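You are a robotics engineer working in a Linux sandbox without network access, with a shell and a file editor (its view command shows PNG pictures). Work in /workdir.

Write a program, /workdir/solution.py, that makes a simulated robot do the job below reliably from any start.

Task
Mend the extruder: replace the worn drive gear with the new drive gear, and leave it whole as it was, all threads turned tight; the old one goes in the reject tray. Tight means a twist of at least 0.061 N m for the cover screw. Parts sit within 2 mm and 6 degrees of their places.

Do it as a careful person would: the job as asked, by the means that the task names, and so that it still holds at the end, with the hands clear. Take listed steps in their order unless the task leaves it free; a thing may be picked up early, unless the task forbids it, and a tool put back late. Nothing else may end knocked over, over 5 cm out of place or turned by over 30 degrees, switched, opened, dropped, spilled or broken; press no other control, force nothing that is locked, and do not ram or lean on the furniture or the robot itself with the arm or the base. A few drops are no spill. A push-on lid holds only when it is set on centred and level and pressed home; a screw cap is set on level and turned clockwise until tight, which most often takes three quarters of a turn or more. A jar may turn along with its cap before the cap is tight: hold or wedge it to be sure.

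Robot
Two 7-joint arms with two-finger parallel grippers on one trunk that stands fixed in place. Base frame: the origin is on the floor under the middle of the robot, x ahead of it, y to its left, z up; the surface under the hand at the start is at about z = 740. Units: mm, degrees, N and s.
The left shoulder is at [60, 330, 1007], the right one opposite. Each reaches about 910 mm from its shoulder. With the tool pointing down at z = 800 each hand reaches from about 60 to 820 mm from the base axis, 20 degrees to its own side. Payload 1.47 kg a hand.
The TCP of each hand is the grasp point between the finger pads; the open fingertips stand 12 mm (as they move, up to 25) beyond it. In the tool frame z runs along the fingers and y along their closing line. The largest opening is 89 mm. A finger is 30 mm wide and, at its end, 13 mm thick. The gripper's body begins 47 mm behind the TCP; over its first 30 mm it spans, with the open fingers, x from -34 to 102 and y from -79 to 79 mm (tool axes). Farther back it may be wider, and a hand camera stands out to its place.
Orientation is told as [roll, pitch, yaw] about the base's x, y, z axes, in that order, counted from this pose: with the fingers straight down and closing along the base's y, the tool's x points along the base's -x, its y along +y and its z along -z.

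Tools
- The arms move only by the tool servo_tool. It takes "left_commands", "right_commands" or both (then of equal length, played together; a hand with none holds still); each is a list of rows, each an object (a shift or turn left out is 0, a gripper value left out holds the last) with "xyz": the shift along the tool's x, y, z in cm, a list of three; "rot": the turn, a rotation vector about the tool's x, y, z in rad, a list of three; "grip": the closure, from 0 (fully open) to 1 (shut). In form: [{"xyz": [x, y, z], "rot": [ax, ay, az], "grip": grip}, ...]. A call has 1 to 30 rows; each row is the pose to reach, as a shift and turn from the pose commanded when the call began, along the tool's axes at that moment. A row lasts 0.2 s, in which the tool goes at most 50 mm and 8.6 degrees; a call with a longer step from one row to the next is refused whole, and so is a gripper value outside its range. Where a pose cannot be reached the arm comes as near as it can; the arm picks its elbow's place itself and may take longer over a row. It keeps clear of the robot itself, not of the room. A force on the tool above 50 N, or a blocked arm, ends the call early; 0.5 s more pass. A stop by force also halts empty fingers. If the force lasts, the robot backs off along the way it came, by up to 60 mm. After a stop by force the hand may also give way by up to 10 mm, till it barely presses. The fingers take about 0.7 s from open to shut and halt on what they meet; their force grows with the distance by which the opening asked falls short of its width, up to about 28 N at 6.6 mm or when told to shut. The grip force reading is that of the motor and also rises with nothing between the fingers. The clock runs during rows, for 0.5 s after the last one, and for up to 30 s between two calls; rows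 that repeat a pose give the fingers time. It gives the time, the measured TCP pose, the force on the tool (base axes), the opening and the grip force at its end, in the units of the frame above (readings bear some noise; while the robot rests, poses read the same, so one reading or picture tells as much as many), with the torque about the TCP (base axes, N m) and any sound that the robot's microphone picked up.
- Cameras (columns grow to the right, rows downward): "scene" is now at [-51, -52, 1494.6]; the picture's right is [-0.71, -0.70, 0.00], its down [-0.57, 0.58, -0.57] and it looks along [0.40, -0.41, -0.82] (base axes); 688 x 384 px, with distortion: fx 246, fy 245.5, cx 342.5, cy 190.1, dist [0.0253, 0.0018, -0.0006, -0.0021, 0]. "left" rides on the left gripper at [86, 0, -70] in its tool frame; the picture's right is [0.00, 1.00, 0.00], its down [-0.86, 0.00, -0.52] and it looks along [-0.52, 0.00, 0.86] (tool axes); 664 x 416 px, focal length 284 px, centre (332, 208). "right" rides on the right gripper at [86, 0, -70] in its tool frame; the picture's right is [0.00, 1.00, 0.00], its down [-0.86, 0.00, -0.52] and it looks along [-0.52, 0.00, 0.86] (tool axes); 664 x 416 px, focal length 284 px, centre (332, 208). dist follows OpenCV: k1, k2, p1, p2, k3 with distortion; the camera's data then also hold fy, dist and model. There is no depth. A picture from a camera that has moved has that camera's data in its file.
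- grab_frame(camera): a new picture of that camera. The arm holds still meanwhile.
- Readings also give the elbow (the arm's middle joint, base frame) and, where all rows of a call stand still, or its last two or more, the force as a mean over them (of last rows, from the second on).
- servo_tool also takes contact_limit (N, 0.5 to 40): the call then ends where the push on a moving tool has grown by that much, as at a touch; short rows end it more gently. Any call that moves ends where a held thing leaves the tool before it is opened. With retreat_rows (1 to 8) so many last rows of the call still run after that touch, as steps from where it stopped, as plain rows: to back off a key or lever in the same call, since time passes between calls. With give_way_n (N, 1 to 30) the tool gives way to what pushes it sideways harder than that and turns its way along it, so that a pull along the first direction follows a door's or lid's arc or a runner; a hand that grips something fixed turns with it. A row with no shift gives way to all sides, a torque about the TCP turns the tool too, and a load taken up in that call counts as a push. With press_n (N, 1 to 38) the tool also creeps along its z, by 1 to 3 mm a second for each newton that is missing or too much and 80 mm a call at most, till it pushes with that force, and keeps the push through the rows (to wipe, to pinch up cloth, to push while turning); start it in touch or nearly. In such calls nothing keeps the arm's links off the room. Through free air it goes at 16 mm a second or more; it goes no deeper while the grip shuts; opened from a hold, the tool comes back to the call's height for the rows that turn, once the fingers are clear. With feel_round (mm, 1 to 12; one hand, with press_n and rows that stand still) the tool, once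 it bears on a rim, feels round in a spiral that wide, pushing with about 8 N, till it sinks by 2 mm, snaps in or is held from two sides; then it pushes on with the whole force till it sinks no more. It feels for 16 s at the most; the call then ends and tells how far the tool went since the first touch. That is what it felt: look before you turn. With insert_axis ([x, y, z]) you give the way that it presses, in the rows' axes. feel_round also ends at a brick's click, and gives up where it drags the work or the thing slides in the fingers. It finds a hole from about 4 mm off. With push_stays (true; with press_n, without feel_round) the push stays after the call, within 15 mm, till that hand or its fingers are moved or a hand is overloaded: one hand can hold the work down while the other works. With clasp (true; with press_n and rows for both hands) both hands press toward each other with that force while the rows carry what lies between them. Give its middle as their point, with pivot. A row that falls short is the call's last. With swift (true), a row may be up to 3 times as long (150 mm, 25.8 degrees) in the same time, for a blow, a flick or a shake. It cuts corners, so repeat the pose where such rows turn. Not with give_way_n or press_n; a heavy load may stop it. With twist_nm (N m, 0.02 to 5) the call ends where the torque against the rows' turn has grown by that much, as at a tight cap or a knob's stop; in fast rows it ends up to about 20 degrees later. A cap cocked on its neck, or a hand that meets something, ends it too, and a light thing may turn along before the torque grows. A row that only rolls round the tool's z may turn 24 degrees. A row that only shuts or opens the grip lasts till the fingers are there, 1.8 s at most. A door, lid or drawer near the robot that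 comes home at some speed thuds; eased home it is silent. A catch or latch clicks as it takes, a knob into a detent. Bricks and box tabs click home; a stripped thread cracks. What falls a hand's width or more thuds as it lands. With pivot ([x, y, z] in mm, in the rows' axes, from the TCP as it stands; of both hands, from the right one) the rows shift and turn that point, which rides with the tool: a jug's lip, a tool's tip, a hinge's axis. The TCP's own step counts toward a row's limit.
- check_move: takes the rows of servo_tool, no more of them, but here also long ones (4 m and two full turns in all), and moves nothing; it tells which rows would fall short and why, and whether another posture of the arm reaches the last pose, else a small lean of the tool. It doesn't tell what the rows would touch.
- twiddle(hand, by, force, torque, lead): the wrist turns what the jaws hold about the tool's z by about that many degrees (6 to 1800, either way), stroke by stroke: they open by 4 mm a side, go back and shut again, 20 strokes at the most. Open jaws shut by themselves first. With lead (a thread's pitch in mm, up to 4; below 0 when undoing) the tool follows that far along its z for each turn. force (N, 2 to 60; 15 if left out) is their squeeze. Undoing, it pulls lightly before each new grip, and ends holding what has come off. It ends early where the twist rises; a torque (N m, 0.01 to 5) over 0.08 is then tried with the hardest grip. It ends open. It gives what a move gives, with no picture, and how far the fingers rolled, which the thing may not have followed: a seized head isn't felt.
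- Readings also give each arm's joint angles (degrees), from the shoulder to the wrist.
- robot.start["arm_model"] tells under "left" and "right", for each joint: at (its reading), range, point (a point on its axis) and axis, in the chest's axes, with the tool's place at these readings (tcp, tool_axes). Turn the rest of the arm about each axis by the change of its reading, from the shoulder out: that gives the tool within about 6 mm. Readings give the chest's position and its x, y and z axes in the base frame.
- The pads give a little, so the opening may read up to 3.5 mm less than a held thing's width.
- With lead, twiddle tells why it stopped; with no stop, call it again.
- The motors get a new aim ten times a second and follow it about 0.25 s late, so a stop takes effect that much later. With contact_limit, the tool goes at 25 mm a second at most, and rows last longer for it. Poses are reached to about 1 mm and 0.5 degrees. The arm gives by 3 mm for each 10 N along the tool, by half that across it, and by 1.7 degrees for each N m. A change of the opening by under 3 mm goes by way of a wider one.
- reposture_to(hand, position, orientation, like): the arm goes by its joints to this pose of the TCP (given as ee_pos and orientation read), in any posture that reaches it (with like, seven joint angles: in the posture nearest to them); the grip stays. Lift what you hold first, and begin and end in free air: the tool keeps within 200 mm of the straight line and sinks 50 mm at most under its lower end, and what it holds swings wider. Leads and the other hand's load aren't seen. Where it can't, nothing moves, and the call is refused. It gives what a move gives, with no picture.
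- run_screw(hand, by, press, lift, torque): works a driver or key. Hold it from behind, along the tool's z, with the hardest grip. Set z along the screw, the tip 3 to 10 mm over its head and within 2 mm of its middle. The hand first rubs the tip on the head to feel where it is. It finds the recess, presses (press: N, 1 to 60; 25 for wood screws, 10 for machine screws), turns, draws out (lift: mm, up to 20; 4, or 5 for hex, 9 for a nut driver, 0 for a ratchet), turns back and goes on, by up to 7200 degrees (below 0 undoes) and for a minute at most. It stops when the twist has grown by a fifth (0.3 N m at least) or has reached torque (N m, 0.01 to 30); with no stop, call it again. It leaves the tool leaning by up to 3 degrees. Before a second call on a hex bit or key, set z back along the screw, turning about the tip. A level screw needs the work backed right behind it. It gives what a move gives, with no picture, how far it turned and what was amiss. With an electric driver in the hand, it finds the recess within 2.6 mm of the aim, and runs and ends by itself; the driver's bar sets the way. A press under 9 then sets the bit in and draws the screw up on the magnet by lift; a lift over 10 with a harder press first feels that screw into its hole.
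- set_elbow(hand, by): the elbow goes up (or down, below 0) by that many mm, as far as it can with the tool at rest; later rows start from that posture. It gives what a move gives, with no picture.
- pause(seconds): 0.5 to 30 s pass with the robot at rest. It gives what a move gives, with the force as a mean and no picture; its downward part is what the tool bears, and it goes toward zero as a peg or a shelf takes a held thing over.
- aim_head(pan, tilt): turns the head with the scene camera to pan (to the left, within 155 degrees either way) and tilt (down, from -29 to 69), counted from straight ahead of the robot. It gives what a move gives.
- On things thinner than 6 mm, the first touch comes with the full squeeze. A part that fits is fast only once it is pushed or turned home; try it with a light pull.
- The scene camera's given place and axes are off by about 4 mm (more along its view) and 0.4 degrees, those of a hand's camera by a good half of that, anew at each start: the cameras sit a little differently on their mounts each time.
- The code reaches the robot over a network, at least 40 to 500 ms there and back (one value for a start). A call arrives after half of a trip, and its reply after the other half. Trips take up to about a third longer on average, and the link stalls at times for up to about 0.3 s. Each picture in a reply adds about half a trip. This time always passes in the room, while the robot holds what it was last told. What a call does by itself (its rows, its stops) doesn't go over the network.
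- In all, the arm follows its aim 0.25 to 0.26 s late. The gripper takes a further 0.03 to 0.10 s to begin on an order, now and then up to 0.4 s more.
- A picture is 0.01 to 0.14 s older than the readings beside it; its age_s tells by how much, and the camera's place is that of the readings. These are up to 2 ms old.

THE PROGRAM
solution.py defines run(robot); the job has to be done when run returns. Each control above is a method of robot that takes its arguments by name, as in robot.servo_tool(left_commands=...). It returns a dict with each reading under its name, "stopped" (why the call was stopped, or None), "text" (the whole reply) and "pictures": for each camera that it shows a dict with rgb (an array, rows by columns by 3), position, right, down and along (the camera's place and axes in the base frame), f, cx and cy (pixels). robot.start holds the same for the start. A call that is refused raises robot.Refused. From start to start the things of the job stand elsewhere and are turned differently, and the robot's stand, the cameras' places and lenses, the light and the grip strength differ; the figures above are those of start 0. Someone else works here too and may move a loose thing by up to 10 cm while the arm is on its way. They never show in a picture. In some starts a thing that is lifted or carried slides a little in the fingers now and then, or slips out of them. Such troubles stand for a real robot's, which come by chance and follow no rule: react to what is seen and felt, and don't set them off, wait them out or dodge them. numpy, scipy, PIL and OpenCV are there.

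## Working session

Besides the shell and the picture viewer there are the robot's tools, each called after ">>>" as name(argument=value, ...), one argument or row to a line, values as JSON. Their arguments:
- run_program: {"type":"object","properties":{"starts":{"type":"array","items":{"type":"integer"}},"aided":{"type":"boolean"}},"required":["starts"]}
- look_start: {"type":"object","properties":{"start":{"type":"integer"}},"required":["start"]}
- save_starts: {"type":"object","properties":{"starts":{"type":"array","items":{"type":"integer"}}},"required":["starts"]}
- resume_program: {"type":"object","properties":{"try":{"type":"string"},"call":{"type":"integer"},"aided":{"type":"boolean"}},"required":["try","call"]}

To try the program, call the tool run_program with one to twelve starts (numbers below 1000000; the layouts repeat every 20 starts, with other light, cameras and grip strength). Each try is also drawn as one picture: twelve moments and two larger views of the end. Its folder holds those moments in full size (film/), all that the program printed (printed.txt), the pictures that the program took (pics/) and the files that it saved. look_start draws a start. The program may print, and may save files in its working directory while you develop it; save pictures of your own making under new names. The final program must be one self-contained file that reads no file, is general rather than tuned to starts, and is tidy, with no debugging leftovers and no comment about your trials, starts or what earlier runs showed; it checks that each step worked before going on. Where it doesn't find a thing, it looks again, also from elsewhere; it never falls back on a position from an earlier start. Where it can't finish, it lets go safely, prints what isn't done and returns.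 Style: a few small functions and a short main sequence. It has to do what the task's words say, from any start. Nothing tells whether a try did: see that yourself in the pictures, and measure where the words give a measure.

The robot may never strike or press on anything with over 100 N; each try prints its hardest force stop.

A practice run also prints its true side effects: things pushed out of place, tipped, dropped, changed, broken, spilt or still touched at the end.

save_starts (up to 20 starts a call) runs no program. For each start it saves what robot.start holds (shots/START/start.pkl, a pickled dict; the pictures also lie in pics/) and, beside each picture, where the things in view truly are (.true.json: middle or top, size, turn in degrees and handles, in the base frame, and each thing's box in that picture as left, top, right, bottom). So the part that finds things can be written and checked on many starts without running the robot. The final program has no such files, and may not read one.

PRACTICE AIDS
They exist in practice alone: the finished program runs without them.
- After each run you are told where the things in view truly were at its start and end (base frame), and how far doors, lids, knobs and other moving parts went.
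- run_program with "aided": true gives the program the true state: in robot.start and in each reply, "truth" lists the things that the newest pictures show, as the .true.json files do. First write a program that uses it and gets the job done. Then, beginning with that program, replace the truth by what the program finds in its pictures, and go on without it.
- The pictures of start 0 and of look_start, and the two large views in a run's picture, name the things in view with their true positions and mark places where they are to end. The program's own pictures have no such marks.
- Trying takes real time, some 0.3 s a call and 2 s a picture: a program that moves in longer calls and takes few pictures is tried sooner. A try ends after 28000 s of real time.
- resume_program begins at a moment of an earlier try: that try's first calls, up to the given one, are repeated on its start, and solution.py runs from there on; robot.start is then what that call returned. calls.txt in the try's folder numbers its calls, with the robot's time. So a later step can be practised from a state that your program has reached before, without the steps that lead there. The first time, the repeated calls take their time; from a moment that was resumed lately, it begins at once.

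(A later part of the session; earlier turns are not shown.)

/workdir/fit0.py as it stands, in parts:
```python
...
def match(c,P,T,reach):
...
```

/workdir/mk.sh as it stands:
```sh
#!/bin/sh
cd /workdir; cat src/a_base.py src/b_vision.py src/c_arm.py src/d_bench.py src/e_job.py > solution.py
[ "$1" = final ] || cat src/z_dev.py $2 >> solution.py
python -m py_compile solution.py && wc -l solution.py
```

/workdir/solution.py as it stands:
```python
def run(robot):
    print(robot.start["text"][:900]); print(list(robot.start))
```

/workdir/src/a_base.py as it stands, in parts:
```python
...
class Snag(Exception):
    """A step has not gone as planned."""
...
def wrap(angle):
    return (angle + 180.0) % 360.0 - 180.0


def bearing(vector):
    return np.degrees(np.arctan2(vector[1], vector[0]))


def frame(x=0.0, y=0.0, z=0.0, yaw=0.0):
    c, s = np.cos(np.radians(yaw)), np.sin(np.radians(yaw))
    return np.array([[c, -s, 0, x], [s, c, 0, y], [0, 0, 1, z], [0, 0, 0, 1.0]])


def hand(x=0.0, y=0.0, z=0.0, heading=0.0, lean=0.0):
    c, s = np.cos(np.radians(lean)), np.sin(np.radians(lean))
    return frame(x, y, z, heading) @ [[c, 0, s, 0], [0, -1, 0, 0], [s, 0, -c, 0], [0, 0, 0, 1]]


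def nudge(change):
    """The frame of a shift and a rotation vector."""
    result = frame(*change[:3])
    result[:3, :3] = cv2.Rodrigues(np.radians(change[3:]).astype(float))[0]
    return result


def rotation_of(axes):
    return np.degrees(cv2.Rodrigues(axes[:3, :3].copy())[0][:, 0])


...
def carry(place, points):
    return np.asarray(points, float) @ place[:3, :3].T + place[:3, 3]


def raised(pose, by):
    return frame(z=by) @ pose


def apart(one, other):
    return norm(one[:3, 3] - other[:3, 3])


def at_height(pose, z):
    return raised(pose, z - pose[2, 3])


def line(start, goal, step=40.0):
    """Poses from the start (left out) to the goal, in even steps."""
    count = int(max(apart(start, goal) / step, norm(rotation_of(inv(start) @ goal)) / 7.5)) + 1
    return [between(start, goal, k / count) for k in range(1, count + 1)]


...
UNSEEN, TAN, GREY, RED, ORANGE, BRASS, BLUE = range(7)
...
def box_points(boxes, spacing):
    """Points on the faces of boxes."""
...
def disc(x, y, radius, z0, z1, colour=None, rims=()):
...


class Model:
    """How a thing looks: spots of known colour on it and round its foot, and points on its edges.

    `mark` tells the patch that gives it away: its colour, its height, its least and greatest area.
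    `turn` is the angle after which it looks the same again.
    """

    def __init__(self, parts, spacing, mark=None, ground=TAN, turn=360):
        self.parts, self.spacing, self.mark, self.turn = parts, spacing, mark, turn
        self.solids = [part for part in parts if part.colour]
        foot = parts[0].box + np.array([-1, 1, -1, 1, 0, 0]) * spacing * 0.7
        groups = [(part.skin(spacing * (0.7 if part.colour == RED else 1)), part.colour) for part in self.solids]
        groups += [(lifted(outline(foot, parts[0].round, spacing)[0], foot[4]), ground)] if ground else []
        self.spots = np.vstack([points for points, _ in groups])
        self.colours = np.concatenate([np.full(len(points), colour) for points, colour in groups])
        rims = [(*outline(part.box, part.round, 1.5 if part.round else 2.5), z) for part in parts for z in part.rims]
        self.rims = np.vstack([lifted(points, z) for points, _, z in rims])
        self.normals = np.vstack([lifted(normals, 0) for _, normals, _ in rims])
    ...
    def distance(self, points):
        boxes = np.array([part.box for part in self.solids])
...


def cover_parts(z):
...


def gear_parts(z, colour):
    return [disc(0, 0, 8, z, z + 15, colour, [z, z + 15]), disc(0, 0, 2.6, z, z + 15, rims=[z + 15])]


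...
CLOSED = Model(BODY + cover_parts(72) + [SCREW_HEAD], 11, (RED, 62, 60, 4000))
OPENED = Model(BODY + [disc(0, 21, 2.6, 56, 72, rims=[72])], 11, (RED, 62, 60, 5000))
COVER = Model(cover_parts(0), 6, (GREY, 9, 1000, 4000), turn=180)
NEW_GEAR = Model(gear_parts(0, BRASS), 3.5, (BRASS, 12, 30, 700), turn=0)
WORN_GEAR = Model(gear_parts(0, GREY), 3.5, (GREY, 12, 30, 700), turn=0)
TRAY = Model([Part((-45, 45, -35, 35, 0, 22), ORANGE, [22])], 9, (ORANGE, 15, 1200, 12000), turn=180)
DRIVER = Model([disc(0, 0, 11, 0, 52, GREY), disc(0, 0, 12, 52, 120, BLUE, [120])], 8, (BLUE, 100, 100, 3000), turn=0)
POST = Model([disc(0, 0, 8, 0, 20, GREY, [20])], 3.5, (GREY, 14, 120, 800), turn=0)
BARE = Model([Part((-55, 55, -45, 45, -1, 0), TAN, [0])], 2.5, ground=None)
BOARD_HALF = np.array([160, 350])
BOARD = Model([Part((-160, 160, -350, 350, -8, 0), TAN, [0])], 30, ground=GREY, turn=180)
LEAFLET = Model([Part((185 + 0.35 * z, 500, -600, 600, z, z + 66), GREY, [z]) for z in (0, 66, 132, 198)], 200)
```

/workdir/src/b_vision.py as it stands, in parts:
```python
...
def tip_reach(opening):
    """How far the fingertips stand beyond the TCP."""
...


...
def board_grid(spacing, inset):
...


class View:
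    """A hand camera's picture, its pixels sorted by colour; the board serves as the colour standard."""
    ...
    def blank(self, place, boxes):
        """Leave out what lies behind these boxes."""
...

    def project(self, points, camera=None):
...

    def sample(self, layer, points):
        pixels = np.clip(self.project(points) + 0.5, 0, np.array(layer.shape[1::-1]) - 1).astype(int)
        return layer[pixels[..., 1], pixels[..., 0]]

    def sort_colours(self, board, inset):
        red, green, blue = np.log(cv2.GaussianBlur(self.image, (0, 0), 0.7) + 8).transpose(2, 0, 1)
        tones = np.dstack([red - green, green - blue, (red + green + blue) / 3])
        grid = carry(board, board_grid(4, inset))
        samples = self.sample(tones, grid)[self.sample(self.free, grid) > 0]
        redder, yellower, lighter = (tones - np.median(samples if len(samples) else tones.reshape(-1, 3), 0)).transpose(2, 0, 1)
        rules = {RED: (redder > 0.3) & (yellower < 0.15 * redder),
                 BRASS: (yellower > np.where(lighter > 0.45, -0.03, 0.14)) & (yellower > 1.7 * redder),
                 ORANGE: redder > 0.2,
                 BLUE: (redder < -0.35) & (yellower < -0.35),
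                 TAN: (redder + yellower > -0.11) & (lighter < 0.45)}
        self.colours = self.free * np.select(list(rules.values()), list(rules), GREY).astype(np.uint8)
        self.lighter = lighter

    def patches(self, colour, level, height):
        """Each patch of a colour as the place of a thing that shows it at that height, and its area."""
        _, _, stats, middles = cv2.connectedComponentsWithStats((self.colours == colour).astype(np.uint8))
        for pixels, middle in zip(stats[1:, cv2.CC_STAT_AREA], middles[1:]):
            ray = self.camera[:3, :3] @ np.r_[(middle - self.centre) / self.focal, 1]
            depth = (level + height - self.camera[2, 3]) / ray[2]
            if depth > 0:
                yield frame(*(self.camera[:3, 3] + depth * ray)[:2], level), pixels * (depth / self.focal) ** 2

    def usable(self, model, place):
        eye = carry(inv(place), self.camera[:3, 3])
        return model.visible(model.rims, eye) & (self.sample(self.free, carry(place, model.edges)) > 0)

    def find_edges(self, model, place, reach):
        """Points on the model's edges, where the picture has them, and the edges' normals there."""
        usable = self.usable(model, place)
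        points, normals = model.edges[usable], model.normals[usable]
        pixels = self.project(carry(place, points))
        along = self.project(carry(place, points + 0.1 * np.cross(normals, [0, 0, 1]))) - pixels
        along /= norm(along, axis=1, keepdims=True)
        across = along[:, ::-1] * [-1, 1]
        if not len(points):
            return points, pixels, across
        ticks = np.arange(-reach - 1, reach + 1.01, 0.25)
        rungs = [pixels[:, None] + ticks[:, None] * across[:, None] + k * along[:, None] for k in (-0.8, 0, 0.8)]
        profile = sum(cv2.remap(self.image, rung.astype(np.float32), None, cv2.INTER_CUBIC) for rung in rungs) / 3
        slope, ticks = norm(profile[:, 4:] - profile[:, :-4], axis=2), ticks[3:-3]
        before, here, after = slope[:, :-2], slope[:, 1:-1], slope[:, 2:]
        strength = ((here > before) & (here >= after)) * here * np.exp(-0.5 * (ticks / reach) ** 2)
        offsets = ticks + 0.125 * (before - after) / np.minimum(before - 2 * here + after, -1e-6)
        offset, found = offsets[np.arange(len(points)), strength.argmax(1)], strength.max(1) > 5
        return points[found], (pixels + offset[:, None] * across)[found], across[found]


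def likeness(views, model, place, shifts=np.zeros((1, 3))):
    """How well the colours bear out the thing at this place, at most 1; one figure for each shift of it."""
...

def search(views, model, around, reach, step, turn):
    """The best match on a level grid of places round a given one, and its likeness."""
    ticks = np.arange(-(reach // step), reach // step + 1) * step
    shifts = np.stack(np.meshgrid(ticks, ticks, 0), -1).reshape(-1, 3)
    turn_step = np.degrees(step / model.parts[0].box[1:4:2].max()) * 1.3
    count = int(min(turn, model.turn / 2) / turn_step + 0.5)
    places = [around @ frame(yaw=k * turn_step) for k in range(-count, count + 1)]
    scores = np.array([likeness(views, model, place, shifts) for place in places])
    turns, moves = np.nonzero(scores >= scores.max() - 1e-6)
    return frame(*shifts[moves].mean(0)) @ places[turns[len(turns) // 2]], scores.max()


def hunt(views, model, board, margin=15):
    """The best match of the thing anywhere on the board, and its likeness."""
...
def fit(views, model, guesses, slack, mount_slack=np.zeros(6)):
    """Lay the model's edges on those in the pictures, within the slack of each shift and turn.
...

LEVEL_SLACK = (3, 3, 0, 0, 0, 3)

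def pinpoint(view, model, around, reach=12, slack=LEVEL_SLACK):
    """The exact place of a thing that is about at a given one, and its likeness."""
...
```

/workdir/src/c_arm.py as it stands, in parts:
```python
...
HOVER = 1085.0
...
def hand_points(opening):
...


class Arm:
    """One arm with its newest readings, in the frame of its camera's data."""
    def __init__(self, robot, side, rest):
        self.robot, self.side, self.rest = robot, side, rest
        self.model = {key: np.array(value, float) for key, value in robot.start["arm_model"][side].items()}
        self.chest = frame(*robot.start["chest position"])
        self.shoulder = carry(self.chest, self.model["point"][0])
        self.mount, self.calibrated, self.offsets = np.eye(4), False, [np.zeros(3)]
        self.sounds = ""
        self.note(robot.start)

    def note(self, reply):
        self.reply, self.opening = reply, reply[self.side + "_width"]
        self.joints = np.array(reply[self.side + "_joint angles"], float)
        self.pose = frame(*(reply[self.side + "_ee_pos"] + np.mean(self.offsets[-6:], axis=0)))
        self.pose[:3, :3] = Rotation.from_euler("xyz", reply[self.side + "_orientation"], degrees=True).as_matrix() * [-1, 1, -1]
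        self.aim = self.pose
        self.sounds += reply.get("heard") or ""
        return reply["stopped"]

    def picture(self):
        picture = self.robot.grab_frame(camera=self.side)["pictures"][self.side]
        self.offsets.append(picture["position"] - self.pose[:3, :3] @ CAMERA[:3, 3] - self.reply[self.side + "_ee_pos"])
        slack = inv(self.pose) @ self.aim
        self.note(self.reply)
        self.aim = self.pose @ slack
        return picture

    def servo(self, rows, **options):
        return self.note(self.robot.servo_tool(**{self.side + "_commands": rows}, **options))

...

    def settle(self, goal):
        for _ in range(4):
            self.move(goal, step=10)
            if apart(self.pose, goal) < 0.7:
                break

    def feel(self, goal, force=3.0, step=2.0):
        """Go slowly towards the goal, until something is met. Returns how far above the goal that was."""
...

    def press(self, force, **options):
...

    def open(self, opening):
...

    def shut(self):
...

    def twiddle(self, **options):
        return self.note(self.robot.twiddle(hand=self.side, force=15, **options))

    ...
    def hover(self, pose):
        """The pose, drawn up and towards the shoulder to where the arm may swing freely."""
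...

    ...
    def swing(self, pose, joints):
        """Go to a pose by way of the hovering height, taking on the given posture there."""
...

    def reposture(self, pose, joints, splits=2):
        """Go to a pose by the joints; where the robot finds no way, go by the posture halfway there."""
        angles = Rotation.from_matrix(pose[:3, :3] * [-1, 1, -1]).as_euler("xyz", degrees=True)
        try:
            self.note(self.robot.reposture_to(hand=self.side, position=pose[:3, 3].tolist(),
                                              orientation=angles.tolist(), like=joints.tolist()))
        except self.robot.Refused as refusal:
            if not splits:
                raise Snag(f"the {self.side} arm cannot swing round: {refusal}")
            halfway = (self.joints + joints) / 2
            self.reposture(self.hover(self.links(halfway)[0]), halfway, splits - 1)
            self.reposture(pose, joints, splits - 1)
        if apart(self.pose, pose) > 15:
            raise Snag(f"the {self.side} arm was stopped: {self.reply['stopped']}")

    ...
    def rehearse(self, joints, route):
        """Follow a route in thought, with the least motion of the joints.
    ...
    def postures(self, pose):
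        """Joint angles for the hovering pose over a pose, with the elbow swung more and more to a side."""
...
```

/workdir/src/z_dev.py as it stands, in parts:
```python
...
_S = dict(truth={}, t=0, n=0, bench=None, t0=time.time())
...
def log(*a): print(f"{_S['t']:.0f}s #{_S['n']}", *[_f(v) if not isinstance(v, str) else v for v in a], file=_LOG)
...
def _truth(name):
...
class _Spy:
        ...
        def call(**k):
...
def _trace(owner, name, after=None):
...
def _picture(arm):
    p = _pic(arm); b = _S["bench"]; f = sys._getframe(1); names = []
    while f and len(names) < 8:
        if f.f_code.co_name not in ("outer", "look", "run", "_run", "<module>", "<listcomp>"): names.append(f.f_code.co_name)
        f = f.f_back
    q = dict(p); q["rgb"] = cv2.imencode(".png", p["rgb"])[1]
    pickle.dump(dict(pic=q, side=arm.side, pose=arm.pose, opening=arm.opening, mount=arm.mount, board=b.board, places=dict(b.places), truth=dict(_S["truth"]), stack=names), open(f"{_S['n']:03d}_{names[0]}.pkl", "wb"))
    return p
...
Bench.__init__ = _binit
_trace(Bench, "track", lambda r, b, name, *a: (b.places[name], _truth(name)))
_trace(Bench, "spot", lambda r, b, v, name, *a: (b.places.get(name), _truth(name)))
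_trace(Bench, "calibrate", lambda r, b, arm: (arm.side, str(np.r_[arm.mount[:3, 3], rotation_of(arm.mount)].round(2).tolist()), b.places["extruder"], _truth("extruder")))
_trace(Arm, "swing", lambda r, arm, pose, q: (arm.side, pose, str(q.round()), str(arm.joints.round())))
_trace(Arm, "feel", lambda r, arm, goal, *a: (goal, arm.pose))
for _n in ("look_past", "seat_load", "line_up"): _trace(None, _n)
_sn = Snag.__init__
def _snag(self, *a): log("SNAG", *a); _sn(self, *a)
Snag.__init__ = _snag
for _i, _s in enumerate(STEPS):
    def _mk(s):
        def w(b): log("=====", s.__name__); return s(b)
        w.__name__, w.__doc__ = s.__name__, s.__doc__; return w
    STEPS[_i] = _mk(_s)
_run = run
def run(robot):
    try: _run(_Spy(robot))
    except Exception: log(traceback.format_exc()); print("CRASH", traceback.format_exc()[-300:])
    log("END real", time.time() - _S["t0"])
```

```bash
cd /workdir && mkdir -p old/v1 && cp src/*.py old/v1/ && cat > sub.py <<'E'
def sub(f,a,b):
    f='src/'+f+'.py'; s=open(f).read(); assert s.count(a)==1,(f,a,s.count(a)); open(f,'w').write(s.replace(a,b))
def between(f,a,z,b):
    f='src/'+f+'.py'; s=open(f).read(); assert s.count(a)==1,(f,a,s.count(a)); i=s.index(a); j=s.index(z,i+1) if z else len(s); open(f,'w').write(s[:i]+b+s[j:])
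E
python - <<'E'
from sub import *
# ---- base
sub('a_base','''def nudge(change):''','''def tipped(by, height):
    """A turn about the y axis at the given height."""
    return frame(z=height) @ nudge(np.array([0, 0, 0, 0, by, 0]))


def nudge(change):''')
sub('a_base','''    `turn` is the angle after which it looks the same again.
    """

    def __init__(self, parts, spacing, mark=None, ground=TAN, turn=360):
        self.parts, self.spacing, self.mark, self.turn = parts, spacing, mark, turn
''','''    `turn` is the angle after which it looks the same again; `slack` tells how it is free to shift and turn.
    """

    def __init__(self, parts, spacing, mark=None, ground=TAN, turn=360, slack=(3, 3, 0, 0, 0, 3)):
        self.parts, self.spacing, self.mark, self.turn, self.slack = parts, spacing, mark, turn, slack
''')
sub('a_base','''disc(0, 0, 2.6, z, z + 15, rims=[z + 15])]''','''disc(0, 0, 2.6, z, z + 15, rims=[z, z + 15])]


def gear_models(colour):
    """A gear that stands, and one that lies on its side."""
    return [Model(gear_parts(0, colour), 3.5, (colour, 12, 30, 700), None, 0, slack)
            for slack in ((3, 3, 0, 0, 0, 0), (0, 3, 3, 6, 0, 0))]''')
between('a_base','NEW_GEAR = Model','TRAY = Model','''STRAY_COVER = Model(cover_parts(0), 6, (GREY, 9, 1000, 4000), None, slack=(3, 3, 3, 5, 5, 3))
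NEW_GEAR, LYING_NEW_GEAR = gear_models(BRASS)
WORN_GEAR, LYING_WORN_GEAR = gear_models(TAN)
''')
between('a_base','POST = Model','BARE = Model','')
# ---- vision
sub('b_vision','''        self.lighter = lighter
''','''        self.tones, self.lighter = tones, lighter.astype(np.float32)
        self.rough = cv2.dilate(np.abs(lighter - cv2.GaussianBlur(lighter, (0, 0), 2.5)), np.ones((5, 5)))
''')
between('b_vision','    def sample(self','    def sort_colours','''    def pick(self, layer, pixels):
        pixels = np.clip(pixels + 0.5, 0, np.array(layer.shape[1::-1]) - 1).astype(int)
        return layer[pixels[..., 1], pixels[..., 0]]

    def sample(self, layer, points):
        return self.pick(layer, self.project(points))

    def cast(self, pixel, z):
        """The point at a given height that a pixel shows, and the size of the pixel there."""
        ray = self.camera[:3, :3] @ np.r_[(pixel - self.centre) / self.focal, 1]
        depth = (z - self.camera[2, 3]) / min(ray[2], -0.01)
        return self.camera[:3, 3] + depth * ray, depth / self.focal

''')
between('b_vision','''            ray = self.camera[:3, :3] @ np.r_[(middle''','    def usable','''            point, size = self.cast(middle, level + height)
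            yield frame(*point[:2], level), pixels * size ** 2

    def specks(self):
        """The pixels round which there is something small to be seen."""
        mask = cv2.erode(self.free, np.ones((13, 13)))
        found = cv2.goodFeaturesToTrack(self.lighter, 120, 0.001, 8, mask=mask, blockSize=15)
        return [] if found is None else found[:, 0]

''')
between('b_vision','    def find_edges','        if not len(points):','''    def trace(self, model, place, chosen):
        """The chosen points of the model's edges as pixels, and the directions along and across the edges."""
        points = model.edges[chosen]
        pixels = self.project(carry(place, points))
        along = self.project(carry(place, points + 0.1 * np.cross(model.normals[chosen], [0, 0, 1]))) - pixels
        along /= norm(along, axis=1, keepdims=True)
        return pixels, along, along[:, ::-1] * [-1, 1]

    def find_edges(self, model, place, reach):
        """Points on the model's edges, where the picture has them, and the edges' normals there."""
        usable = self.usable(model, place)
        points, (pixels, along, across) = model.edges[usable], self.trace(model, place, usable)
''')
sub('b_vision','''def search(views''','''def sharpness(views, model, place, shifts=np.zeros((1, 3))):
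    """How clearly the pictures show the thing's edges at this place, at most 1; one figure for each shift of it."""
    marks = []
    for view in views:
        visible = model.visible(model.rims, carry(inv(place), view.camera[:3, 3]))
        pixels = view.project(carry(place, model.edges[visible]) + shifts[:, None])
        along, across = (norm(view.pick(view.tones, pixels + 1.4 * way) - view.pick(view.tones, pixels - 1.4 * way), axis=2)
                         for way in view.trace(model, place, visible)[1:])
        free = view.pick(view.free, pixels)
        marks.append((free * across / (across + along + 0.04)).sum(1) / np.maximum(free.sum(1), 0.7 * visible.sum() + 1))
    return np.mean(marks, axis=0)


def grid(reach, step):
    ticks = np.arange(-(reach // step), reach // step + 1) * step
    return np.stack(np.meshgrid(ticks, ticks, 0), -1).reshape(-1, 3)


def recognise(views, guesses):
    """Out of rough (model, place) guesses, the one that edges and colours bear out best, made exact, and its mark."""
    def marks(model, place, shifts=np.zeros((1, 3))):
        return sharpness(views, model, place, shifts) * likeness(views, model, place, shifts)

    shifts, rough = grid(7.5, 1.5), []
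    for model, place in guesses:
        if likeness(views, model, place, shifts[::7]).max() > 0.4:
            found = marks(model, place, shifts)
            rough.append((found.max(), model, frame(*shifts[found.argmax()]) @ place))
    rough.sort(key=lambda match: -match[0])
    exact = [(model, fit(views, model, [place] * len(views), model.slack)[0]) for _, model, place in rough[:12]]
    return max(((*match, marks(*match)[0]) for match in exact), key=lambda match: match[2], default=(None, None, 0.0))


def search(views''')
sub('b_vision','''    ticks = np.arange(-(reach // step), reach // step + 1) * step
    shifts = np.stack(np.meshgrid(ticks, ticks, 0), -1).reshape(-1, 3)
    turn_step = np.degrees''','''    shifts = grid(reach, step)
    turn_step = np.degrees''')
between('b_vision','LEVEL_SLACK = ',None,'''def pinpoint(view, model, around):
    """The exact place of a thing that is about at a given one, and whether the picture bears it out."""
    rough, _ = search([view], model, around, 12, min(3, model.spacing / 3), 6)
    guesses = [around, rough] + [frame(x, y) @ rough for x, y in itertools.product((-1.5, 1.5), repeat=2)]
    place, _, support = max((fit([view], model, [guess], model.slack) for guess in guesses), key=lambda result: result[2])
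    return place, support > 0.25 and likeness([view], model, place)[0] > 0.72
''')
# ---- arm
between('c_arm','    def servo(self','    def settle','''    def call(self, control, **arguments):
        """Work a control of the robot. Returns why the arm was stopped, or None."""
        try:
            return self.note(getattr(self.robot, control)(**arguments))
        except self.robot.Refused as refusal:
            raise Snag(f"the {self.side} arm has refused: {refusal}") from refusal

    def servo(self, rows, **options):
        return self.call("servo_tool", **{self.side + "_commands": rows}, **options)

    def glide(self, goal, step, **options):
        """Go along a straight line. Returns why the arm was stopped, or None."""
        path = line(self.aim, goal, step)
        while path:
            part, path = path[:22], path[22:]
            shifts = [inv(self.aim) @ pose for pose in part + part[-1:] * (0 if path else 2)]
            stopped = self.servo([{"xyz": (shift[:3, 3] / 10).tolist(), "rot": np.radians(rotation_of(shift)).tolist()}
                                  for shift in shifts], **options)
            if stopped or apart(self.pose, part[-1]) > 6 + step / 2:
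                return stopped or "it fell short"
            self.aim = between(part[-1], self.pose, 0.35)
        return None

    def move(self, goal, step=40.0):
        stopped = self.glide(goal, step)
        if stopped:
            raise Snag(f"the {self.side} arm was stopped: {stopped}")

''')
sub('c_arm','''self.note(self.robot.twiddle(hand=self.side, force=15, **options))''','''self.call("twiddle", hand=self.side, force=15, **options)''')
between('c_arm','''            self.note(self.robot.reposture_to(''','''            halfway = ''','''            self.call("reposture_to", hand=self.side, position=pose[:3, 3].tolist(), orientation=angles.tolist(),
                      like=joints.tolist())
        except Snag:
            if not splits:
                raise
''')
sub('c_arm','''    def reposture(self''','''    def straighten(self):
        """Hover with the elbow upright."""
        self.swing(self.hover(self.aim), next(self.postures(self.aim)))

    def reposture(self''')
sub('c_arm','''        self.aim = self.pose
        self.sounds += reply.get("heard") or ""
''','''        self.aim, self.force = self.pose, reply[self.side + "_contact_force"]
        self.sounds += reply.get("heard") or ""
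''')
sub('c_arm','''        self.aim = self.pose @ slack
        return picture''','''        self.aim = self.pose @ slack
        return picture''')
sub('c_arm','''        self.reply, self.opening = reply, reply[self.side + "_width"]
''','''        self.sounds += (reply is not self.reply and reply.get("heard")) or ""
        self.reply, self.opening = reply, reply[self.side + "_width"]
''')
sub('c_arm','''        self.sounds += reply.get("heard") or ""
''','')
sub('c_arm','''        self.sounds = ""
''','''        self.reply, self.sounds = None, ""
''')
E
cat > src/d_bench.py <<'E'


# ------------------------------------------------------------------ the workbench

OVER = 160.0
LOOKOUTS = [("left", 380, 230), ("right", 380, -170), ("right", 430, 20), ("right", 300, -260), ("left", 300, 300)]


class Bench:
    """The two arms, and what is known of the things in front of them.

    Things are known by name: `places` has those that stand by themselves, `mounted` those that sit on
    the extruder, and `lost` those that have to be looked for. The working arm may hold a load in a grip.
    """

    def __init__(self, robot):
        self.arms = {"right": Arm(robot, "right", hand(330, -480, HOVER, -30)),
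                     "left": Arm(robot, "left", hand(330, 320, HOVER, -10))}
        self.arm, self.load, self.grip = self.arms["right"], None, None
        self.board = frame(470, -30, 748)
        self.models = {"extruder": CLOSED, "tray": TRAY, "new gear": NEW_GEAR, "driver": DRIVER}
        self.places, self.mounted, self.lost = {}, {"cover", "worn gear"}, set(self.models)
        self.views, self.bumps, self.dice, self.retrying = [], [], np.random.default_rng(0), False

    @property
    def level(self):
        return self.board[2, 3]

    @property
    def holding(self):
        return self.load is not None and abs(self.arm.opening - self.load.width) < 2.5

    def over(self, pose):
        return at_height(pose, self.level + OVER)

    def other(self, arm):
        return next(other for other in self.arms.values() if other is not arm)

    def look(self):
        self.views.append(View(self.arm.picture(), self.arm.mount, self.arm.opening, self.board))
        return self.views[-1]

    def record(self, name, model=None, place=None, mounted=False, lost=False):
        """Note where a part is now; without a place, it is in the hand or on the extruder."""
        self.places.pop(name, None)
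        if place is not None:
            self.places[name], self.models[name] = place, model
        self.mounted = self.mounted | {name} if mounted else self.mounted - {name}
        self.lost = self.lost | {name} if lost else self.lost - {name}
        self.models["extruder"] = CLOSED if "cover" in self.mounted else OPENED

    # -------------------------------------------------------------- planning

    def clearance(self, pose, points, ignore=()):
        points = carry(pose, points)
        things = [(LEAFLET, self.board)] + [(self.models[name], place) for name, place in self.places.items()
                                            if name not in ignore and apart(place, pose) < 330]
        return min(model.distance(carry(inv(place), points)) for model, place in things)

    def haul(self, start, goal, points, floor=0, ignore=()):
        """The lowest clear way from one pose to another, not under the floor; None if there is none."""
        poses, heights = [start] + line(start, goal, 25), [self.level + z for z in (66, 96, 134, 175) if z > floor]
        lowest = [next((z for z in heights if self.clearance(at_height(pose, z), points, ignore) > 11), None) for pose in poses]
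        if None in lowest:
            return None
        route = []
        for z, legs in itertools.groupby(range(len(poses) - 1), lambda k: max(lowest[k:k + 2])):
            legs = list(legs)
            route += [at_height(poses[legs[0]], z), at_height(poses[legs[-1] + 1], z)]
        return route

    def ease(self, arm, joints, route, partner, enough=-np.inf):
        """How well a posture suits a route, at most 1; it keeps off the other arm and the left wall."""
        wall = max(385, self.board[1, 3] + BOARD_HALF[1] + 65)

        def room(joints, wall):
            bones = arm.bones(joints)
            return min((wall - bones[:, 1].max()) / 10, (norm(bones[:, None] - partner, axis=2).min() - 170) / 40)

        way_in = np.linspace(arm.joints, joints, 7)[1:]
        ease = min(1, *[room(step, max(wall, arm.bones(arm.joints)[:, 1].max() + 6)) for step in way_in])
        for step, posture in arm.rehearse(joints, route):
            ease = min(ease, posture, room(step, wall))
            if ease <= enough:
                break
        return ease

    def easiest(self, choices, resting=True):
        """The easiest out of (arm, plan, route) choices, the earlier preferred, with the posture to begin in."""
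        best, most = None, 0.0
        for arm, plan, route in choices:
            other = self.other(arm)
            partner = other.bones(next(other.postures(other.rest)) if resting else other.joints)
            for joints in arm.postures(route[0]):
                ease = self.ease(arm, joints, route, partner, most + 0.05)
                if ease > most + 0.05:
                    best, most = (arm, plan, route, joints), ease
                if most > 0.9:
                    return best
        if best is None:
            raise Snag("no arm has a clear way there")
        return best

    def visit(self, arm, poses):
        """Send one arm to the easiest of these poses."""
        arm.rise(self.level + OVER)
        _, pose, _, joints = self.easiest(((arm, pose, [pose]) for pose in poses), resting=False)
        self.arm = arm
        arm.swing(pose, joints)

    def stow(self, arm):
        if apart(arm.pose, arm.rest) > 15:
            self.visit(arm, [arm.rest])

    def begin(self, plans, route_of):
        """Pick an arm and a plan, and bring the open hand to the start of the plan's route."""
        if self.retrying:
            plans = [plans[k] for k in self.dice.permutation(len(plans))]
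        routes = ((arm, plan, route_of(arm, plan)) for arm in (self.arm, self.other(self.arm)) for plan in plans)
        arm, plan, route, joints = self.easiest(choice for choice in routes if choice[2])
        self.stow(self.other(arm))
        self.arm = arm
        arm.rise(self.level + OVER)
        arm.open(89)
        if not arm.calibrated:
            self.calibrate(arm)
            return self.begin(plans, route_of)
        arm.swing(route[0], joints)
        return plan

    # -------------------------------------------------------------- finding things

    def lookouts(self):
        """Pictures of the board from one lookout after the other."""
        for side, x, y in LOOKOUTS:
            arm = self.arms[side]
            if self.views:
                self.stow(self.other(arm))
            self.visit(arm, [hand(x, y, HOVER, heading, 31) for heading in (0, -20, 20)])
            arm.open(89)
            yield arm.picture(), arm.mount, arm.opening

    def survey(self):
        """Find the board, and those of the things that stand on it from the start which are lost."""
        pictures, names = [], [name for name in ("extruder", "tray", "driver", "new gear") if name in self.lost]
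        self.arms["left"].straighten()
        for picture in self.lookouts():
            pictures.append(picture)
            if len(pictures) < 2:
                continue
            views = [View(*picture, self.board, inset=70) for picture in pictures]
            board, _ = search(views, BOARD, self.board, 270, 30, 15)
            board, score = search(views, BOARD, board, 30, 6, 4)
            if score > 0.75:
                self.board, self.views = board, [View(*picture, board) for picture in pictures]
                if all([self.spot(self.views, name) for name in names]):
                    return
        for name in self.lost & {"extruder", "tray"}:
            raise Snag(f"the {name} is not to be seen")

    def spot(self, views, name):
        """Look for a thing all over the board. Returns whether it is there."""
        place, score = hunt(views, self.models[name], self.board)
        if score > 0.6:
            self.places[name] = place
            self.lost.discard(name)
        return score > 0.6

    def track(self, name, view=None):
        """Measure a thing anew from where the hand is. Returns how far it was from where it was expected."""
        view, model, before = view or self.look(), self.models[name], self.places[name]
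        place, seen = pinpoint(view, model, before)
        if not seen and model in (CLOSED, OPENED, TRAY, NEW_GEAR) and self.spot([view], name):
            place, seen = pinpoint(view, model, self.places[name])
        if not seen:
            self.lost.add(name)
            raise Snag(f"the {name} is not where it was")
        self.places[name] = place
        turned = np.radians(norm(rotation_of(inv(before) @ place))) if model.turn else 0
        return apart(before, place) + model.parts[0].box[1] * turned

    def calibrate(self, arm):
        """Learn how the camera sits on the hand, from the extruder as seen from four sides."""
        model, views, guesses = self.models["extruder"], [], []
        for side, lean in ((0, 0), (-90, 40), (90, 40), (155, 0)):
            middle = self.places["extruder"][:3, 3]
            azimuth = arm.azimuth(self.places["extruder"])
            self.visit(arm, [self.over(frame(*middle, azimuth) @ hand(-back, 0, 0, heading, lean * share))
                             for share in (1, 0.7, 0.3) for back in (0, 60) for heading in (side, side * 0.75)])
            views.append(self.look())
            if self.track("extruder", views[-1]) > 22 and guesses:
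                raise Snag("the extruder has been moved")
            guesses.append(fit(views[-1:], model, [self.places["extruder"]], (3, 3, 3, 0, 0, 3))[0])
        place, mount, support = fit(views, model, guesses, (3, 3, 3, 0, 0, 3), (3, 3, 3, 0.3, 0.3, 0.3))
        if support < 0.5:
            raise Snag("the pictures of the extruder disagree")
        arm.mount, arm.calibrated = arm.mount @ mount, True
        rise = place[2, 3] - self.level
        self.board = raised(self.board, rise)
        self.places = {name: raised(other, rise) for name, other in self.places.items()} | {"extruder": place}
E
cat > src/e_job.py <<'E'


# ------------------------------------------------------------------ handling the parts

class Load:
    """A part to be carried: its grips, its width in them, the box that it takes up, and its seat on the extruder."""

    def __init__(self, name, model, grips, width, opening, box, seat):
        self.name, self.model, self.grips, self.width, self.opening = name, model, grips, width, opening
        self.box, self.seat = np.array(box, float), seat

    def points(self, grip):
        return np.vstack([hand_points(self.opening), carry(inv(grip), box_points([self.box], 10))])


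def gear_grip(heading, lean):
    """A leaning grip whose fingertips dip their corners into the gap between the lever and the block."""
    sin, cos = np.sin(np.radians(lean)), np.cos(np.radians(lean))
    depth = 24.3 * sin * cos
    behind = (18.3 if heading > 0 else 13) - 3.5 - depth * sin / cos
    return frame(yaw=heading) @ hand(15 * cos - 25.2 * sin - behind, 0, 16 - depth + 25.2 * cos + 15 * sin, 0, lean)


def gear_load(name, model, grips, opening):
    return Load(name, model, grips, 16, opening, (-8, 8, -8, 8, 0, 15), frame(z=56))


GEAR_GRIPS = [gear_grip(90, 45), gear_grip(-90, 30), gear_grip(90, 38), gear_grip(-90, 22)]
SIDE_GRIPS = [hand(-19, 0, 14.5, 0, 90)]
COVER_LOAD = Load("cover", COVER, [hand(0, 6, 25.5, 90), hand(0, 6, 25.5, -90)], 42, 56, (-21, 21, -26, 29, -7, 14), frame(z=72))
WORN_LOAD, NEW_LOAD = gear_load("worn gear", WORN_GEAR, GEAR_GRIPS, 27), gear_load("new gear", NEW_GEAR, GEAR_GRIPS, 27)
LYING_LOADS = {"worn gear": gear_load("worn gear", LYING_WORN_GEAR, SIDE_GRIPS, 34),
               "new gear": gear_load("new gear", LYING_NEW_GEAR, SIDE_GRIPS, 34)}
LYING, TEETERING = tipped(90, 8) @ frame(z=-7.5), tipped(30, 10.5) @ frame(z=-7.5)
TURNS = [frame(yaw=yaw) for yaw in (0, -40, 40, -80, 80, -130, 130, 180)]


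def close_in(bench, name, offset, opening):
    """Bring the hand from over a thing to just above a pose on it. Returns False if the thing has moved."""
    arm = bench.arm
    if bench.track(name) > 15:
        return False
    arm.move(bench.over(bench.places[name] @ offset))
    arm.open(opening)
    place = bench.places[name]
    arm.move(raised(place @ offset, 24))
    if bench.track(name) > 4:
        return False
    if name == "extruder":
        bench.places[name] = place
    return True


def reach(bench, name, plans, route_of, opening):
    """Bring a hand to just above a thing, following it if it is moved. Each plan begins with a pose on the thing."""
    for _ in range(4):
        plan = bench.begin(plans, route_of)
        if close_in(bench, name, plan[0], opening):
            return plan
    raise Snag(f"the {name} does not keep still")


def standoff(arm, pose):
    """A pose beside the given one, from which the camera sees past the load."""
    return min((frame(*(frame(yaw=bearing(pose[:, 0]))[:2, :2] @ shift)) @ pose for shift in ([-55, 0], [0, 62], [0, -62])),
               key=lambda beside: abs(norm(carry(beside, [0, 0, -247])[:2] - arm.shoulder[:2]) - 420))


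def stances(bench, load):
    """The thing by which a load is to be found, and the places on it that the load can be taken to have."""
    if load.name in bench.mounted:
        return "extruder", [load.seat]
    if load.model.turn:
        return load.name, [frame()]
    if load.grips is SIDE_GRIPS:
        return load.name, [frame(), inv(LYING) @ frame(yaw=180) @ LYING]
    bench.places[load.name] = frame(*bench.places[load.name][:3, 3], bearing(bench.places["extruder"][:, 0]))
    return load.name, TURNS


def fetch(bench, load, target, berths):
    """Pick up a load in a grip that suits one of its berths on the target (on the board, if None). Returns that berth."""
    def route_of(arm, plan):
        offset, grip, berth = plan
        start, points = bench.places[source] @ offset, load.points(grip)
        goal = bench.places.get(target, np.eye(4)) @ berth @ grip
        if min(bench.clearance(raised(start, z), hand_points(load.opening), [load.name, source]) for z in (0, 20)) < 2:
            return None
        if min(bench.clearance(raised(goal, z), points, [load.name, target]) for z in (0, 20)) < 5:
            return None
        stops = [start, standoff(arm, goal), goal] if target else [start, goal]
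        ways = [bench.haul(a, b, points, ignore=[load.name]) for a, b in zip(stops, stops[1:])]
        return all(ways) and [bench.over(start), start] + sum(ways, []) + [goal]

    source, seats = stances(bench, load)
    plans = [(seat @ grip, grip, berth) for seat in seats for berth in berths for grip in load.grips]
    offset, grip, berth = reach(bench, source, plans, route_of, load.opening)
    pick_up(bench, load, bench.places[source] @ offset, grip)
    return berth


def pick_up(bench, load, pose, grip):
    arm = bench.arm
    arm.settle(raised(pose, 21))
    if arm.feel(pose, force=4, step=3) > 1.5:
        raise Snag(f"the fingers have met something over the {load.name}")
    arm.shut()
    bench.load, bench.grip = load, grip @ frame(*carry(inv(pose), arm.pose[:3, 3]) * [1, 0, 1])
    bench.record(load.name)
    check_hold(bench)
    arm.move(raised(arm.aim, 22), step=5)
    if arm.force[2] < -3:
        arm.feel(pose)
        release(bench, mounted=True)
        raise Snag(f"the {load.name} does not come off")


def check_hold(bench):
    if not bench.holding:
        raise Snag(f"the {bench.load.name} is not between the fingers")


def tote(bench, place, floor=0):
    """Carry the load to over a place, as low as the things on the way allow."""
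    arm = bench.arm
    way = bench.haul(arm.aim, place @ bench.grip, bench.load.points(bench.grip), floor)
    if not way:
        raise Snag(f"there is no clear way for the {bench.load.name}")
    for pose in way:
        check_hold(bench)
        if not np.allclose(pose, arm.aim, atol=0.02) and apart(pose, arm.aim) > 2 or pose is way[-1]:
            arm.move(pose, step=25)
    check_hold(bench)


def look_past(bench):
    """Measure how the load sits in the fingers. Returns the picture, with the load left out."""
    view, held = bench.look(), bench.arm.pose @ inv(bench.grip)
    fits = [fit([view], bench.load.model, [held @ frame(0, y, 0)], (0.5, 2, 1, 2, 0.3, 0.3)) for y in (0, -2, 2, -4, 4)]
    place, _, _ = max(fits, key=lambda result: result[2])
    bench.grip = inv(place) @ bench.arm.pose
    view.blank(place, [bench.load.box])
    return view


def lower(bench, place):
    """Lower the load onto a place. Returns how far above it the load has met something."""
    pose = place @ bench.grip
    bench.arm.move(raised(pose, 20), step=20)
    return bench.arm.feel(raised(pose, -6), force=3, step=2.5) - 6


def release(bench, place=None, mounted=False):
    """Let go of the load where it now stands, and lift the hand off it."""
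    arm, load = bench.arm, bench.load
    check_hold(bench)
    arm.open(load.opening)
    bench.load = None
    bench.record(load.name, {"cover": COVER, "worn gear": WORN_GEAR, "new gear": NEW_GEAR}[load.name], place, mounted)
    arm.move(raised(arm.aim, 30), step=10)
    withdraw(bench)


def withdraw(bench):
    """Lift the empty hand off the work and open it wide."""
    bench.arm.rise(bench.level + OVER)
    bench.arm.open(89)


def bare_spots(bench, near, yaw):
    """Some places on the board that the newest pictures show to be bare and smooth, the handiest first."""
    spots = [frame(*point, yaw) for point in carry(bench.board, board_grid(25, 60))]
    spots.sort(key=lambda spot: apart(spot, near) + 0.5 * norm(spot[:2, 3] - [420, 0]))
    found = []
    for spot in spots:
        points = carry(spot, BARE.spots)
        view = next((view for view in reversed(bench.views) if view.sample(view.free, points).all()), None)
        if view and np.mean(view.sample(view.colours, points) == TAN) > 0.998 and view.sample(view.rough, points).max() < 0.06:
            if bench.clearance(spot, BARE.edges) > 20 and all(apart(spot, other) > 50 for other in found + bench.bumps):
                found.append(spot)
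    return found[:6]


def park(bench, berth):
    """Put the load down on the board, and see that it stands there."""
    name, spot = bench.load.name, frame(*berth[:2, 3], bench.level, bearing(berth[:, 1]) - 90)
    tote(bench, berth)
    if lower(bench, berth) > 2 and bench.load is COVER_LOAD:
        bench.bumps.append(spot)
        raise Snag(f"the {name} has met something on the board")
    release(bench, spot)
    bench.track(name)


def line_up(bench):
    """Hold the load just above its seat on the extruder. Returns the hand's pose for the seat."""
    arm, seat = bench.arm, bench.load.seat
    for _ in range(4):
        tote(bench, standoff(arm, bench.places["extruder"] @ seat @ bench.grip) @ inv(bench.grip), floor=100)
        if bench.track("extruder", look_past(bench)) > 15:
            continue
        tote(bench, bench.places["extruder"] @ seat, floor=100)
        arm.move(raised(bench.places["extruder"] @ seat @ bench.grip, 22), step=15)
        if bench.track("extruder", look_past(bench)) < 4:
            pose = bench.places["extruder"] @ seat @ bench.grip
            arm.settle(raised(pose, 17))
            return pose
    raise Snag("the extruder does not keep still")


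def seat_load(bench):
    """Lower the load over its pins, feeling for them if it lands on top. Returns how far it is from home."""
    arm, pose = bench.arm, line_up(bench)
    arm.feel(raised(pose, -1), force=3, step=1.5)
    check_hold(bench)
    arm.press(7)
    if arm.pose[2, 3] - pose[2, 3] > 2.5:
        arm.press(10, feel_round=3)
    return arm.pose[2, 3] - pose[2, 3]


# ------------------------------------------------------------------ parts that have got away

SUPPORTS = [("extruder", (23, 20), 56), ("extruder", (60, 50), 12), ("tray", (45, 35), 4),
            ("board", BOARD_HALF, 0), ("board", BOARD_HALF + 90, -8)]


def gear_guesses(bench, view, load):
    """Rough places, standing or lying, that a gear might have at the specks in a picture."""
    for pixel in view.specks():
        for name, half, height in SUPPORTS:
            point, _ = view.cast(pixel, bench.level + height + 11)
            if np.all(np.abs(carry(inv(bench.places.get(name, bench.board)), point)[:2]) < half):
                foot = frame(*point[:2], bench.level + height)
                yield load.model, foot
                yield from ((LYING_LOADS[load.name].model, foot @ frame(yaw=yaw) @ LYING) for yaw in range(0, 180, 20))
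                break


def cover_guesses(bench, view):
    """Rough places that the cover might have, on the board or askew on the extruder."""
    place, score = hunt([view], COVER, bench.board)
    for turn in (frame(), frame(0, 3, 0, 180)) if score > 0.4 else ():
        yield STRAY_COVER, place @ turn
    for x, y, yaw in itertools.product((-15, 0, 15), (-15, 0, 15), range(-40, 41, 8)):
        yield STRAY_COVER, bench.places["extruder"] @ frame(x, y, 75, yaw)


def examine(bench, load, views, near, within):
    guesses = cover_guesses(bench, views[-1]) if load is COVER_LOAD else gear_guesses(bench, views[-1], load)
    return recognise(views, [(model, place) for model, place in guesses if norm((place - near)[:2, 3]) < within])


def peer(bench, place, side):
    """A picture of a place, from the given side of the arm."""
    def route_of(arm, plan):
        return [bench.over(frame(*place[:3, 3], arm.azimuth(place)) @ plan)]

    bench.begin([hand(-back, 0, 0, side * share, lean) for lean in (15, 30) for back in (0, 50) for share in (1, 0.6)], route_of)
    return bench.look()


def seek(bench, load):
    """Look for a load, first where it was lost and then from the lookouts. Returns the model that fits it, and its place."""
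    def glances():
        if load.name in bench.places:
            yield peer(bench, near, 0)
        for picture in bench.lookouts():
            bench.views.append(View(*picture, bench.board))
            yield bench.views[-1]

    near = bench.places.get(load.name, bench.board)
    for view in glances():
        model, place, mark = examine(bench, load, [view], near, 900)
        if mark > 0.3:
            model, place, mark = examine(bench, load, [peer(bench, place, side) for side in (-70, 70)], place, 45)
            if mark > 0.45:
                return model, place
    raise Snag(f"the {load.name} is not to be seen")


def in_tray(bench, name):
    return name in bench.places and np.all(np.abs(carry(inv(bench.places["tray"]), bench.places[name][:3, 3])) < (45, 35, 15))


def retrieve(bench, load):
    """Find a load that is lost, and stand it up if it lies on its side."""
    if load.name not in bench.lost:
        return
    model, place = seek(bench, load)
    lying = place[2, 2] < 0.5
    if not lying and apart(place, bench.places["extruder"] @ load.seat) < (2 if load is COVER_LOAD else 5):
        bench.record(load.name, mounted=True)
    else:
        bench.record(load.name, model, place)
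    if lying and not (load is WORN_LOAD and in_tray(bench, load.name)):
        spots = bare_spots(bench, place, bearing(place[:, 2]))
        bench.lost.add(load.name)
        park(bench, fetch(bench, LYING_LOADS[load.name], None, [spot @ turn @ TEETERING for spot in spots for turn in TURNS]))


def let_go(bench):
    """Put down what the hand still holds, and lift the hand clear."""
    arm, load = bench.arm, bench.load
    if bench.holding:
        held = arm.aim @ inv(bench.grip)
        berths = [spot @ (TEETERING if load.grips is SIDE_GRIPS else frame())
                  for spot in bare_spots(bench, held, bearing(held[:, 1]) - 90)]
        partner = bench.other(arm).bones(bench.other(arm).joints)
        ways = [(bench.ease(arm, arm.joints, [bench.over(berth @ bench.grip), berth @ bench.grip], partner), -k)
                for k, berth in enumerate(berths)]
        if not ways:
            raise Snag(f"there is no room to put down the {load.name}")
        park(bench, berths[-max(ways)[1]])
    elif load:
        bench.load = None
        bench.record(load.name, load.model, at_height(frame(*arm.pose[:3, 3]), bench.level), lost=True)
    if arm.opening > 3:
        arm.open(min(89, arm.opening + 8))
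    withdraw(bench)


# ------------------------------------------------------------------ the steps

def straddle_screw(bench):
    """Set the open fingertips on the cover, either side of the screw's head. Returns the hand's pose there."""
    def route_of(arm, plan):
        pose = bench.places["extruder"] @ plan[0]
        if abs(wrap(bearing(pose[:, 0]) - arm.azimuth(pose))) < 50:
            return [bench.over(pose), pose] + [pose @ frame(yaw=roll) for roll in (150, 0, -150)]

    plans = [(hand(0, 21, 81 + tip_reach(18), heading),) for heading in (90, 0, 180, -90)]
    offset, = reach(bench, "extruder", plans, route_of, 18)
    pose = bench.places["extruder"] @ offset
    bench.arm.settle(raised(pose, 13))
    if abs(bench.arm.feel(raised(pose, -3.5), force=2.5, step=1.5) - 3.5) > 2.2:
        raise Snag("the fingertips have not found the cover")
    return at_height(pose, bench.arm.pose[2, 3])


def screw_standing(arm, on_cover):
    """How far the screw's head stands off the cover, as felt with the shut fingertips."""
    home = raised(on_cover, 5 + tip_reach(0) - tip_reach(18))
    arm.move(at_height(arm.aim, home[2, 3] + 11), step=10)
    arm.shut()
    standing = arm.feel(at_height(arm.aim, home[2, 3] - 2.5), force=2.5, step=1) - 2.5
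    arm.move(raised(arm.aim, 4), step=10)
    arm.open(18)
    if standing < -1.5:
        raise Snag("the screw is not in the cover")
    return standing


def turn_screw(arm, **options):
    """Turn the screw with the fingers until that ends by itself. Returns why it has."""
    for _ in range(6):
        stopped = arm.twiddle(**options)
        if stopped:
            return stopped
    return "it turns without end"


def undo_screw(bench):
    on_cover, arm = straddle_screw(bench), bench.arm
    arm.move(raised(on_cover, 0.5 + (max(0, screw_standing(arm, on_cover)) if bench.retrying else 0)), step=5)
    stopped = turn_screw(arm, by=-1800, lead=-0.8)
    if "come off" not in stopped:
        raise Snag(f"the screw has not come loose: {stopped}")
    arm.feel(raised(arm.aim, -8), force=2, step=1)
    arm.open(18)
    withdraw(bench)


def lift_cover(bench):
    retrieve(bench, COVER_LOAD)
    if "cover" in bench.mounted or bench.places["cover"][2, 3] > bench.level + 8:
        extruder = bench.places["extruder"]
        park(bench, fetch(bench, COVER_LOAD, None, bare_spots(bench, extruder, bearing(extruder[:, 0]))))


def scrap_worn_gear(bench):
    retrieve(bench, WORN_LOAD)
    if in_tray(bench, "worn gear"):
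        return
    square = frame(z=4, yaw=bearing((inv(bench.places["tray"]) @ bench.places["extruder"])[:, 0]))
    berth = fetch(bench, WORN_LOAD, "tray", [square @ turn for turn in TURNS])
    for _ in range(4):
        place = bench.places["tray"] @ berth
        tote(bench, place)
        moved = bench.track("tray", look_past(bench))
        berth = frame(z=4, yaw=bearing((inv(bench.places["tray"]) @ place)[:, 0]))
        if moved < 10:
            break
    lower(bench, bench.places["tray"] @ berth)
    release(bench, bench.places["tray"] @ berth)
    bench.track("worn gear")
    if not in_tray(bench, "worn gear"):
        raise Snag("the worn gear is not in the tray")


def mount_new_gear(bench):
    retrieve(bench, NEW_LOAD)
    if "new gear" not in bench.mounted:
        fetch(bench, NEW_LOAD, "extruder", [NEW_LOAD.seat])
        bench.arm.sounds = ""
        short = seat_load(bench)
        if short > 9:
            raise Snag("the new gear has not found the shaft")
        release(bench, mounted=True)
        if short < 2.5 and bench.arm.sounds.endswith("snap"):
            return
    press_gear_home(bench)


def press_gear_home(bench):
    """Push the gear down with a corner of the shut fingertips, then feel how high it stands."""
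    def route_of(arm, plan):
        pose = bench.places["extruder"] @ plan[0]
        return [bench.over(pose), pose]

    corner = frame(15, 0, -tip_reach(0))
    plans = [(hand(0, 0, 71.4, heading, 30) @ corner,) for heading in (90, 0, 180, -90)]
    offset, = reach(bench, "extruder", plans, route_of, 0)
    arm, pose = bench.arm, bench.places["extruder"] @ offset
    arm.feel(raised(pose, -3), force=3, step=2)
    arm.press(12)
    arm.move(raised(pose, 5))
    if abs(arm.feel(raised(pose, -3), force=2.5, step=1) - 3) > 1.3:
        bench.record("new gear", NEW_GEAR, bench.places["extruder"], lost=True)
        raise Snag("the new gear is not home")
    withdraw(bench)


def refit_cover(bench):
    retrieve(bench, COVER_LOAD)
    if "cover" not in bench.mounted:
        fetch(bench, COVER_LOAD, "extruder", [COVER_LOAD.seat])
        if seat_load(bench) > 2.5:
            raise Snag("the cover has not found its pins")
        release(bench, mounted=True)


def tighten_screw(bench):
    on_cover, arm = straddle_screw(bench), bench.arm
    standing = screw_standing(arm, on_cover)
    arm.move(raised(on_cover, 0.4 + max(0, standing)), step=5)
    stopped = turn_screw(arm, by=1800, lead=0.8, torque=0.1)
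    if "rose to the torque" not in stopped:
        raise Snag(f"the screw has not come tight: {stopped}")
    if screw_standing(arm, on_cover) > 1:
        raise Snag("the screw has come tight before it is down")
    withdraw(bench)


STEPS = [(Bench.survey, "finding the parts"), (undo_screw, "undoing the screw"), (lift_cover, "taking off the cover"),
         (scrap_worn_gear, "putting the worn gear in the tray"), (mount_new_gear, "fitting the new gear"),
         (refit_cover, "putting the cover back"), (tighten_screw, "tightening the screw")]


def attempt(bench, step, tries=6):
    """Try a step until it has worked, letting go and looking again after each snag. Returns the last snag, or None."""
    trouble = None
    for _ in range(tries):
        bench.retrying = trouble is not None
        try:
            if trouble:
                let_go(bench)
                if step is not Bench.survey and bench.lost & {"extruder", "tray"}:
                    bench.survey()
            step(bench)
            return None
        except Snag as snag:
            trouble = snag
    return trouble


def run(robot):
    bench = Bench(robot)
    for number, (step, _) in enumerate(STEPS):
        trouble = attempt(bench, step)
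        if trouble:
            print(f"Not done ({trouble}):", "; ".join(words for _, words in STEPS[number:]))
            break
    attempt(bench, let_go, tries=3)
E
python - <<'E'
from sub import *
between('z_dev','_trace(Bench, "track"','_run = run','''_trace(Bench, "track", lambda r, b, name, *a: (b.places[name], _truth(name)))
_trace(Bench, "spot", lambda r, b, v, name, *a: (b.places.get(name), _truth(name)))
_trace(Bench, "calibrate", lambda r, b, arm: (arm.side, str(np.r_[arm.mount[:3, 3], rotation_of(arm.mount)].round(2).tolist()), b.places["extruder"], _truth("extruder")))
_trace(Arm, "swing", lambda r, arm, pose, q: (arm.side, pose, str(q.round()), str(arm.joints.round())))
_trace(Arm, "feel", lambda r, arm, goal, *a: (goal, arm.pose))
_trace(None, "look_past", lambda r, b: (b.load.name, b.grip))
_trace(None, "pick_up", lambda r, b, *a: (b.grip, b.arm.force[2]))
_trace(None, "examine", lambda r, b, load, *a: (_truth(load.name),))
for _n in ("seat_load", "line_up", "screw_standing", "lower", "let_go"): _trace(None, _n)
_sn = Snag.__init__
def _snag(self, *a): log("SNAG", *a); _sn(self, *a); _S["snags"] = _S.get("snags", 0) + 1
Snag.__init__ = _snag
_att = attempt
def attempt(bench, step, **k):
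    log("=====", step.__name__)
    pickle.dump(dict(board=bench.board, places=bench.places, mounted=bench.mounted, lost=bench.lost, side=bench.arm.side, n=_S["n"], arms={s: (a.mount, a.calibrated, a.offsets) for s, a in bench.arms.items()}), open(f"state_{step.__name__}.st", "wb"))
    return _att(bench, step, **k)
''')
sub('z_dev','''    log("END real"''','''    if _S.get("snags"): print("snags", _S["snags"])
    log("END real"''')
sub('z_dev','''places=dict(b.places), truth''','''places=dict(b.places), mounted=set(b.mounted), grip=b.grip, load=b.load and b.load.name, truth''')
E
./mk.sh dev
```

```text
1374 solution.py
```

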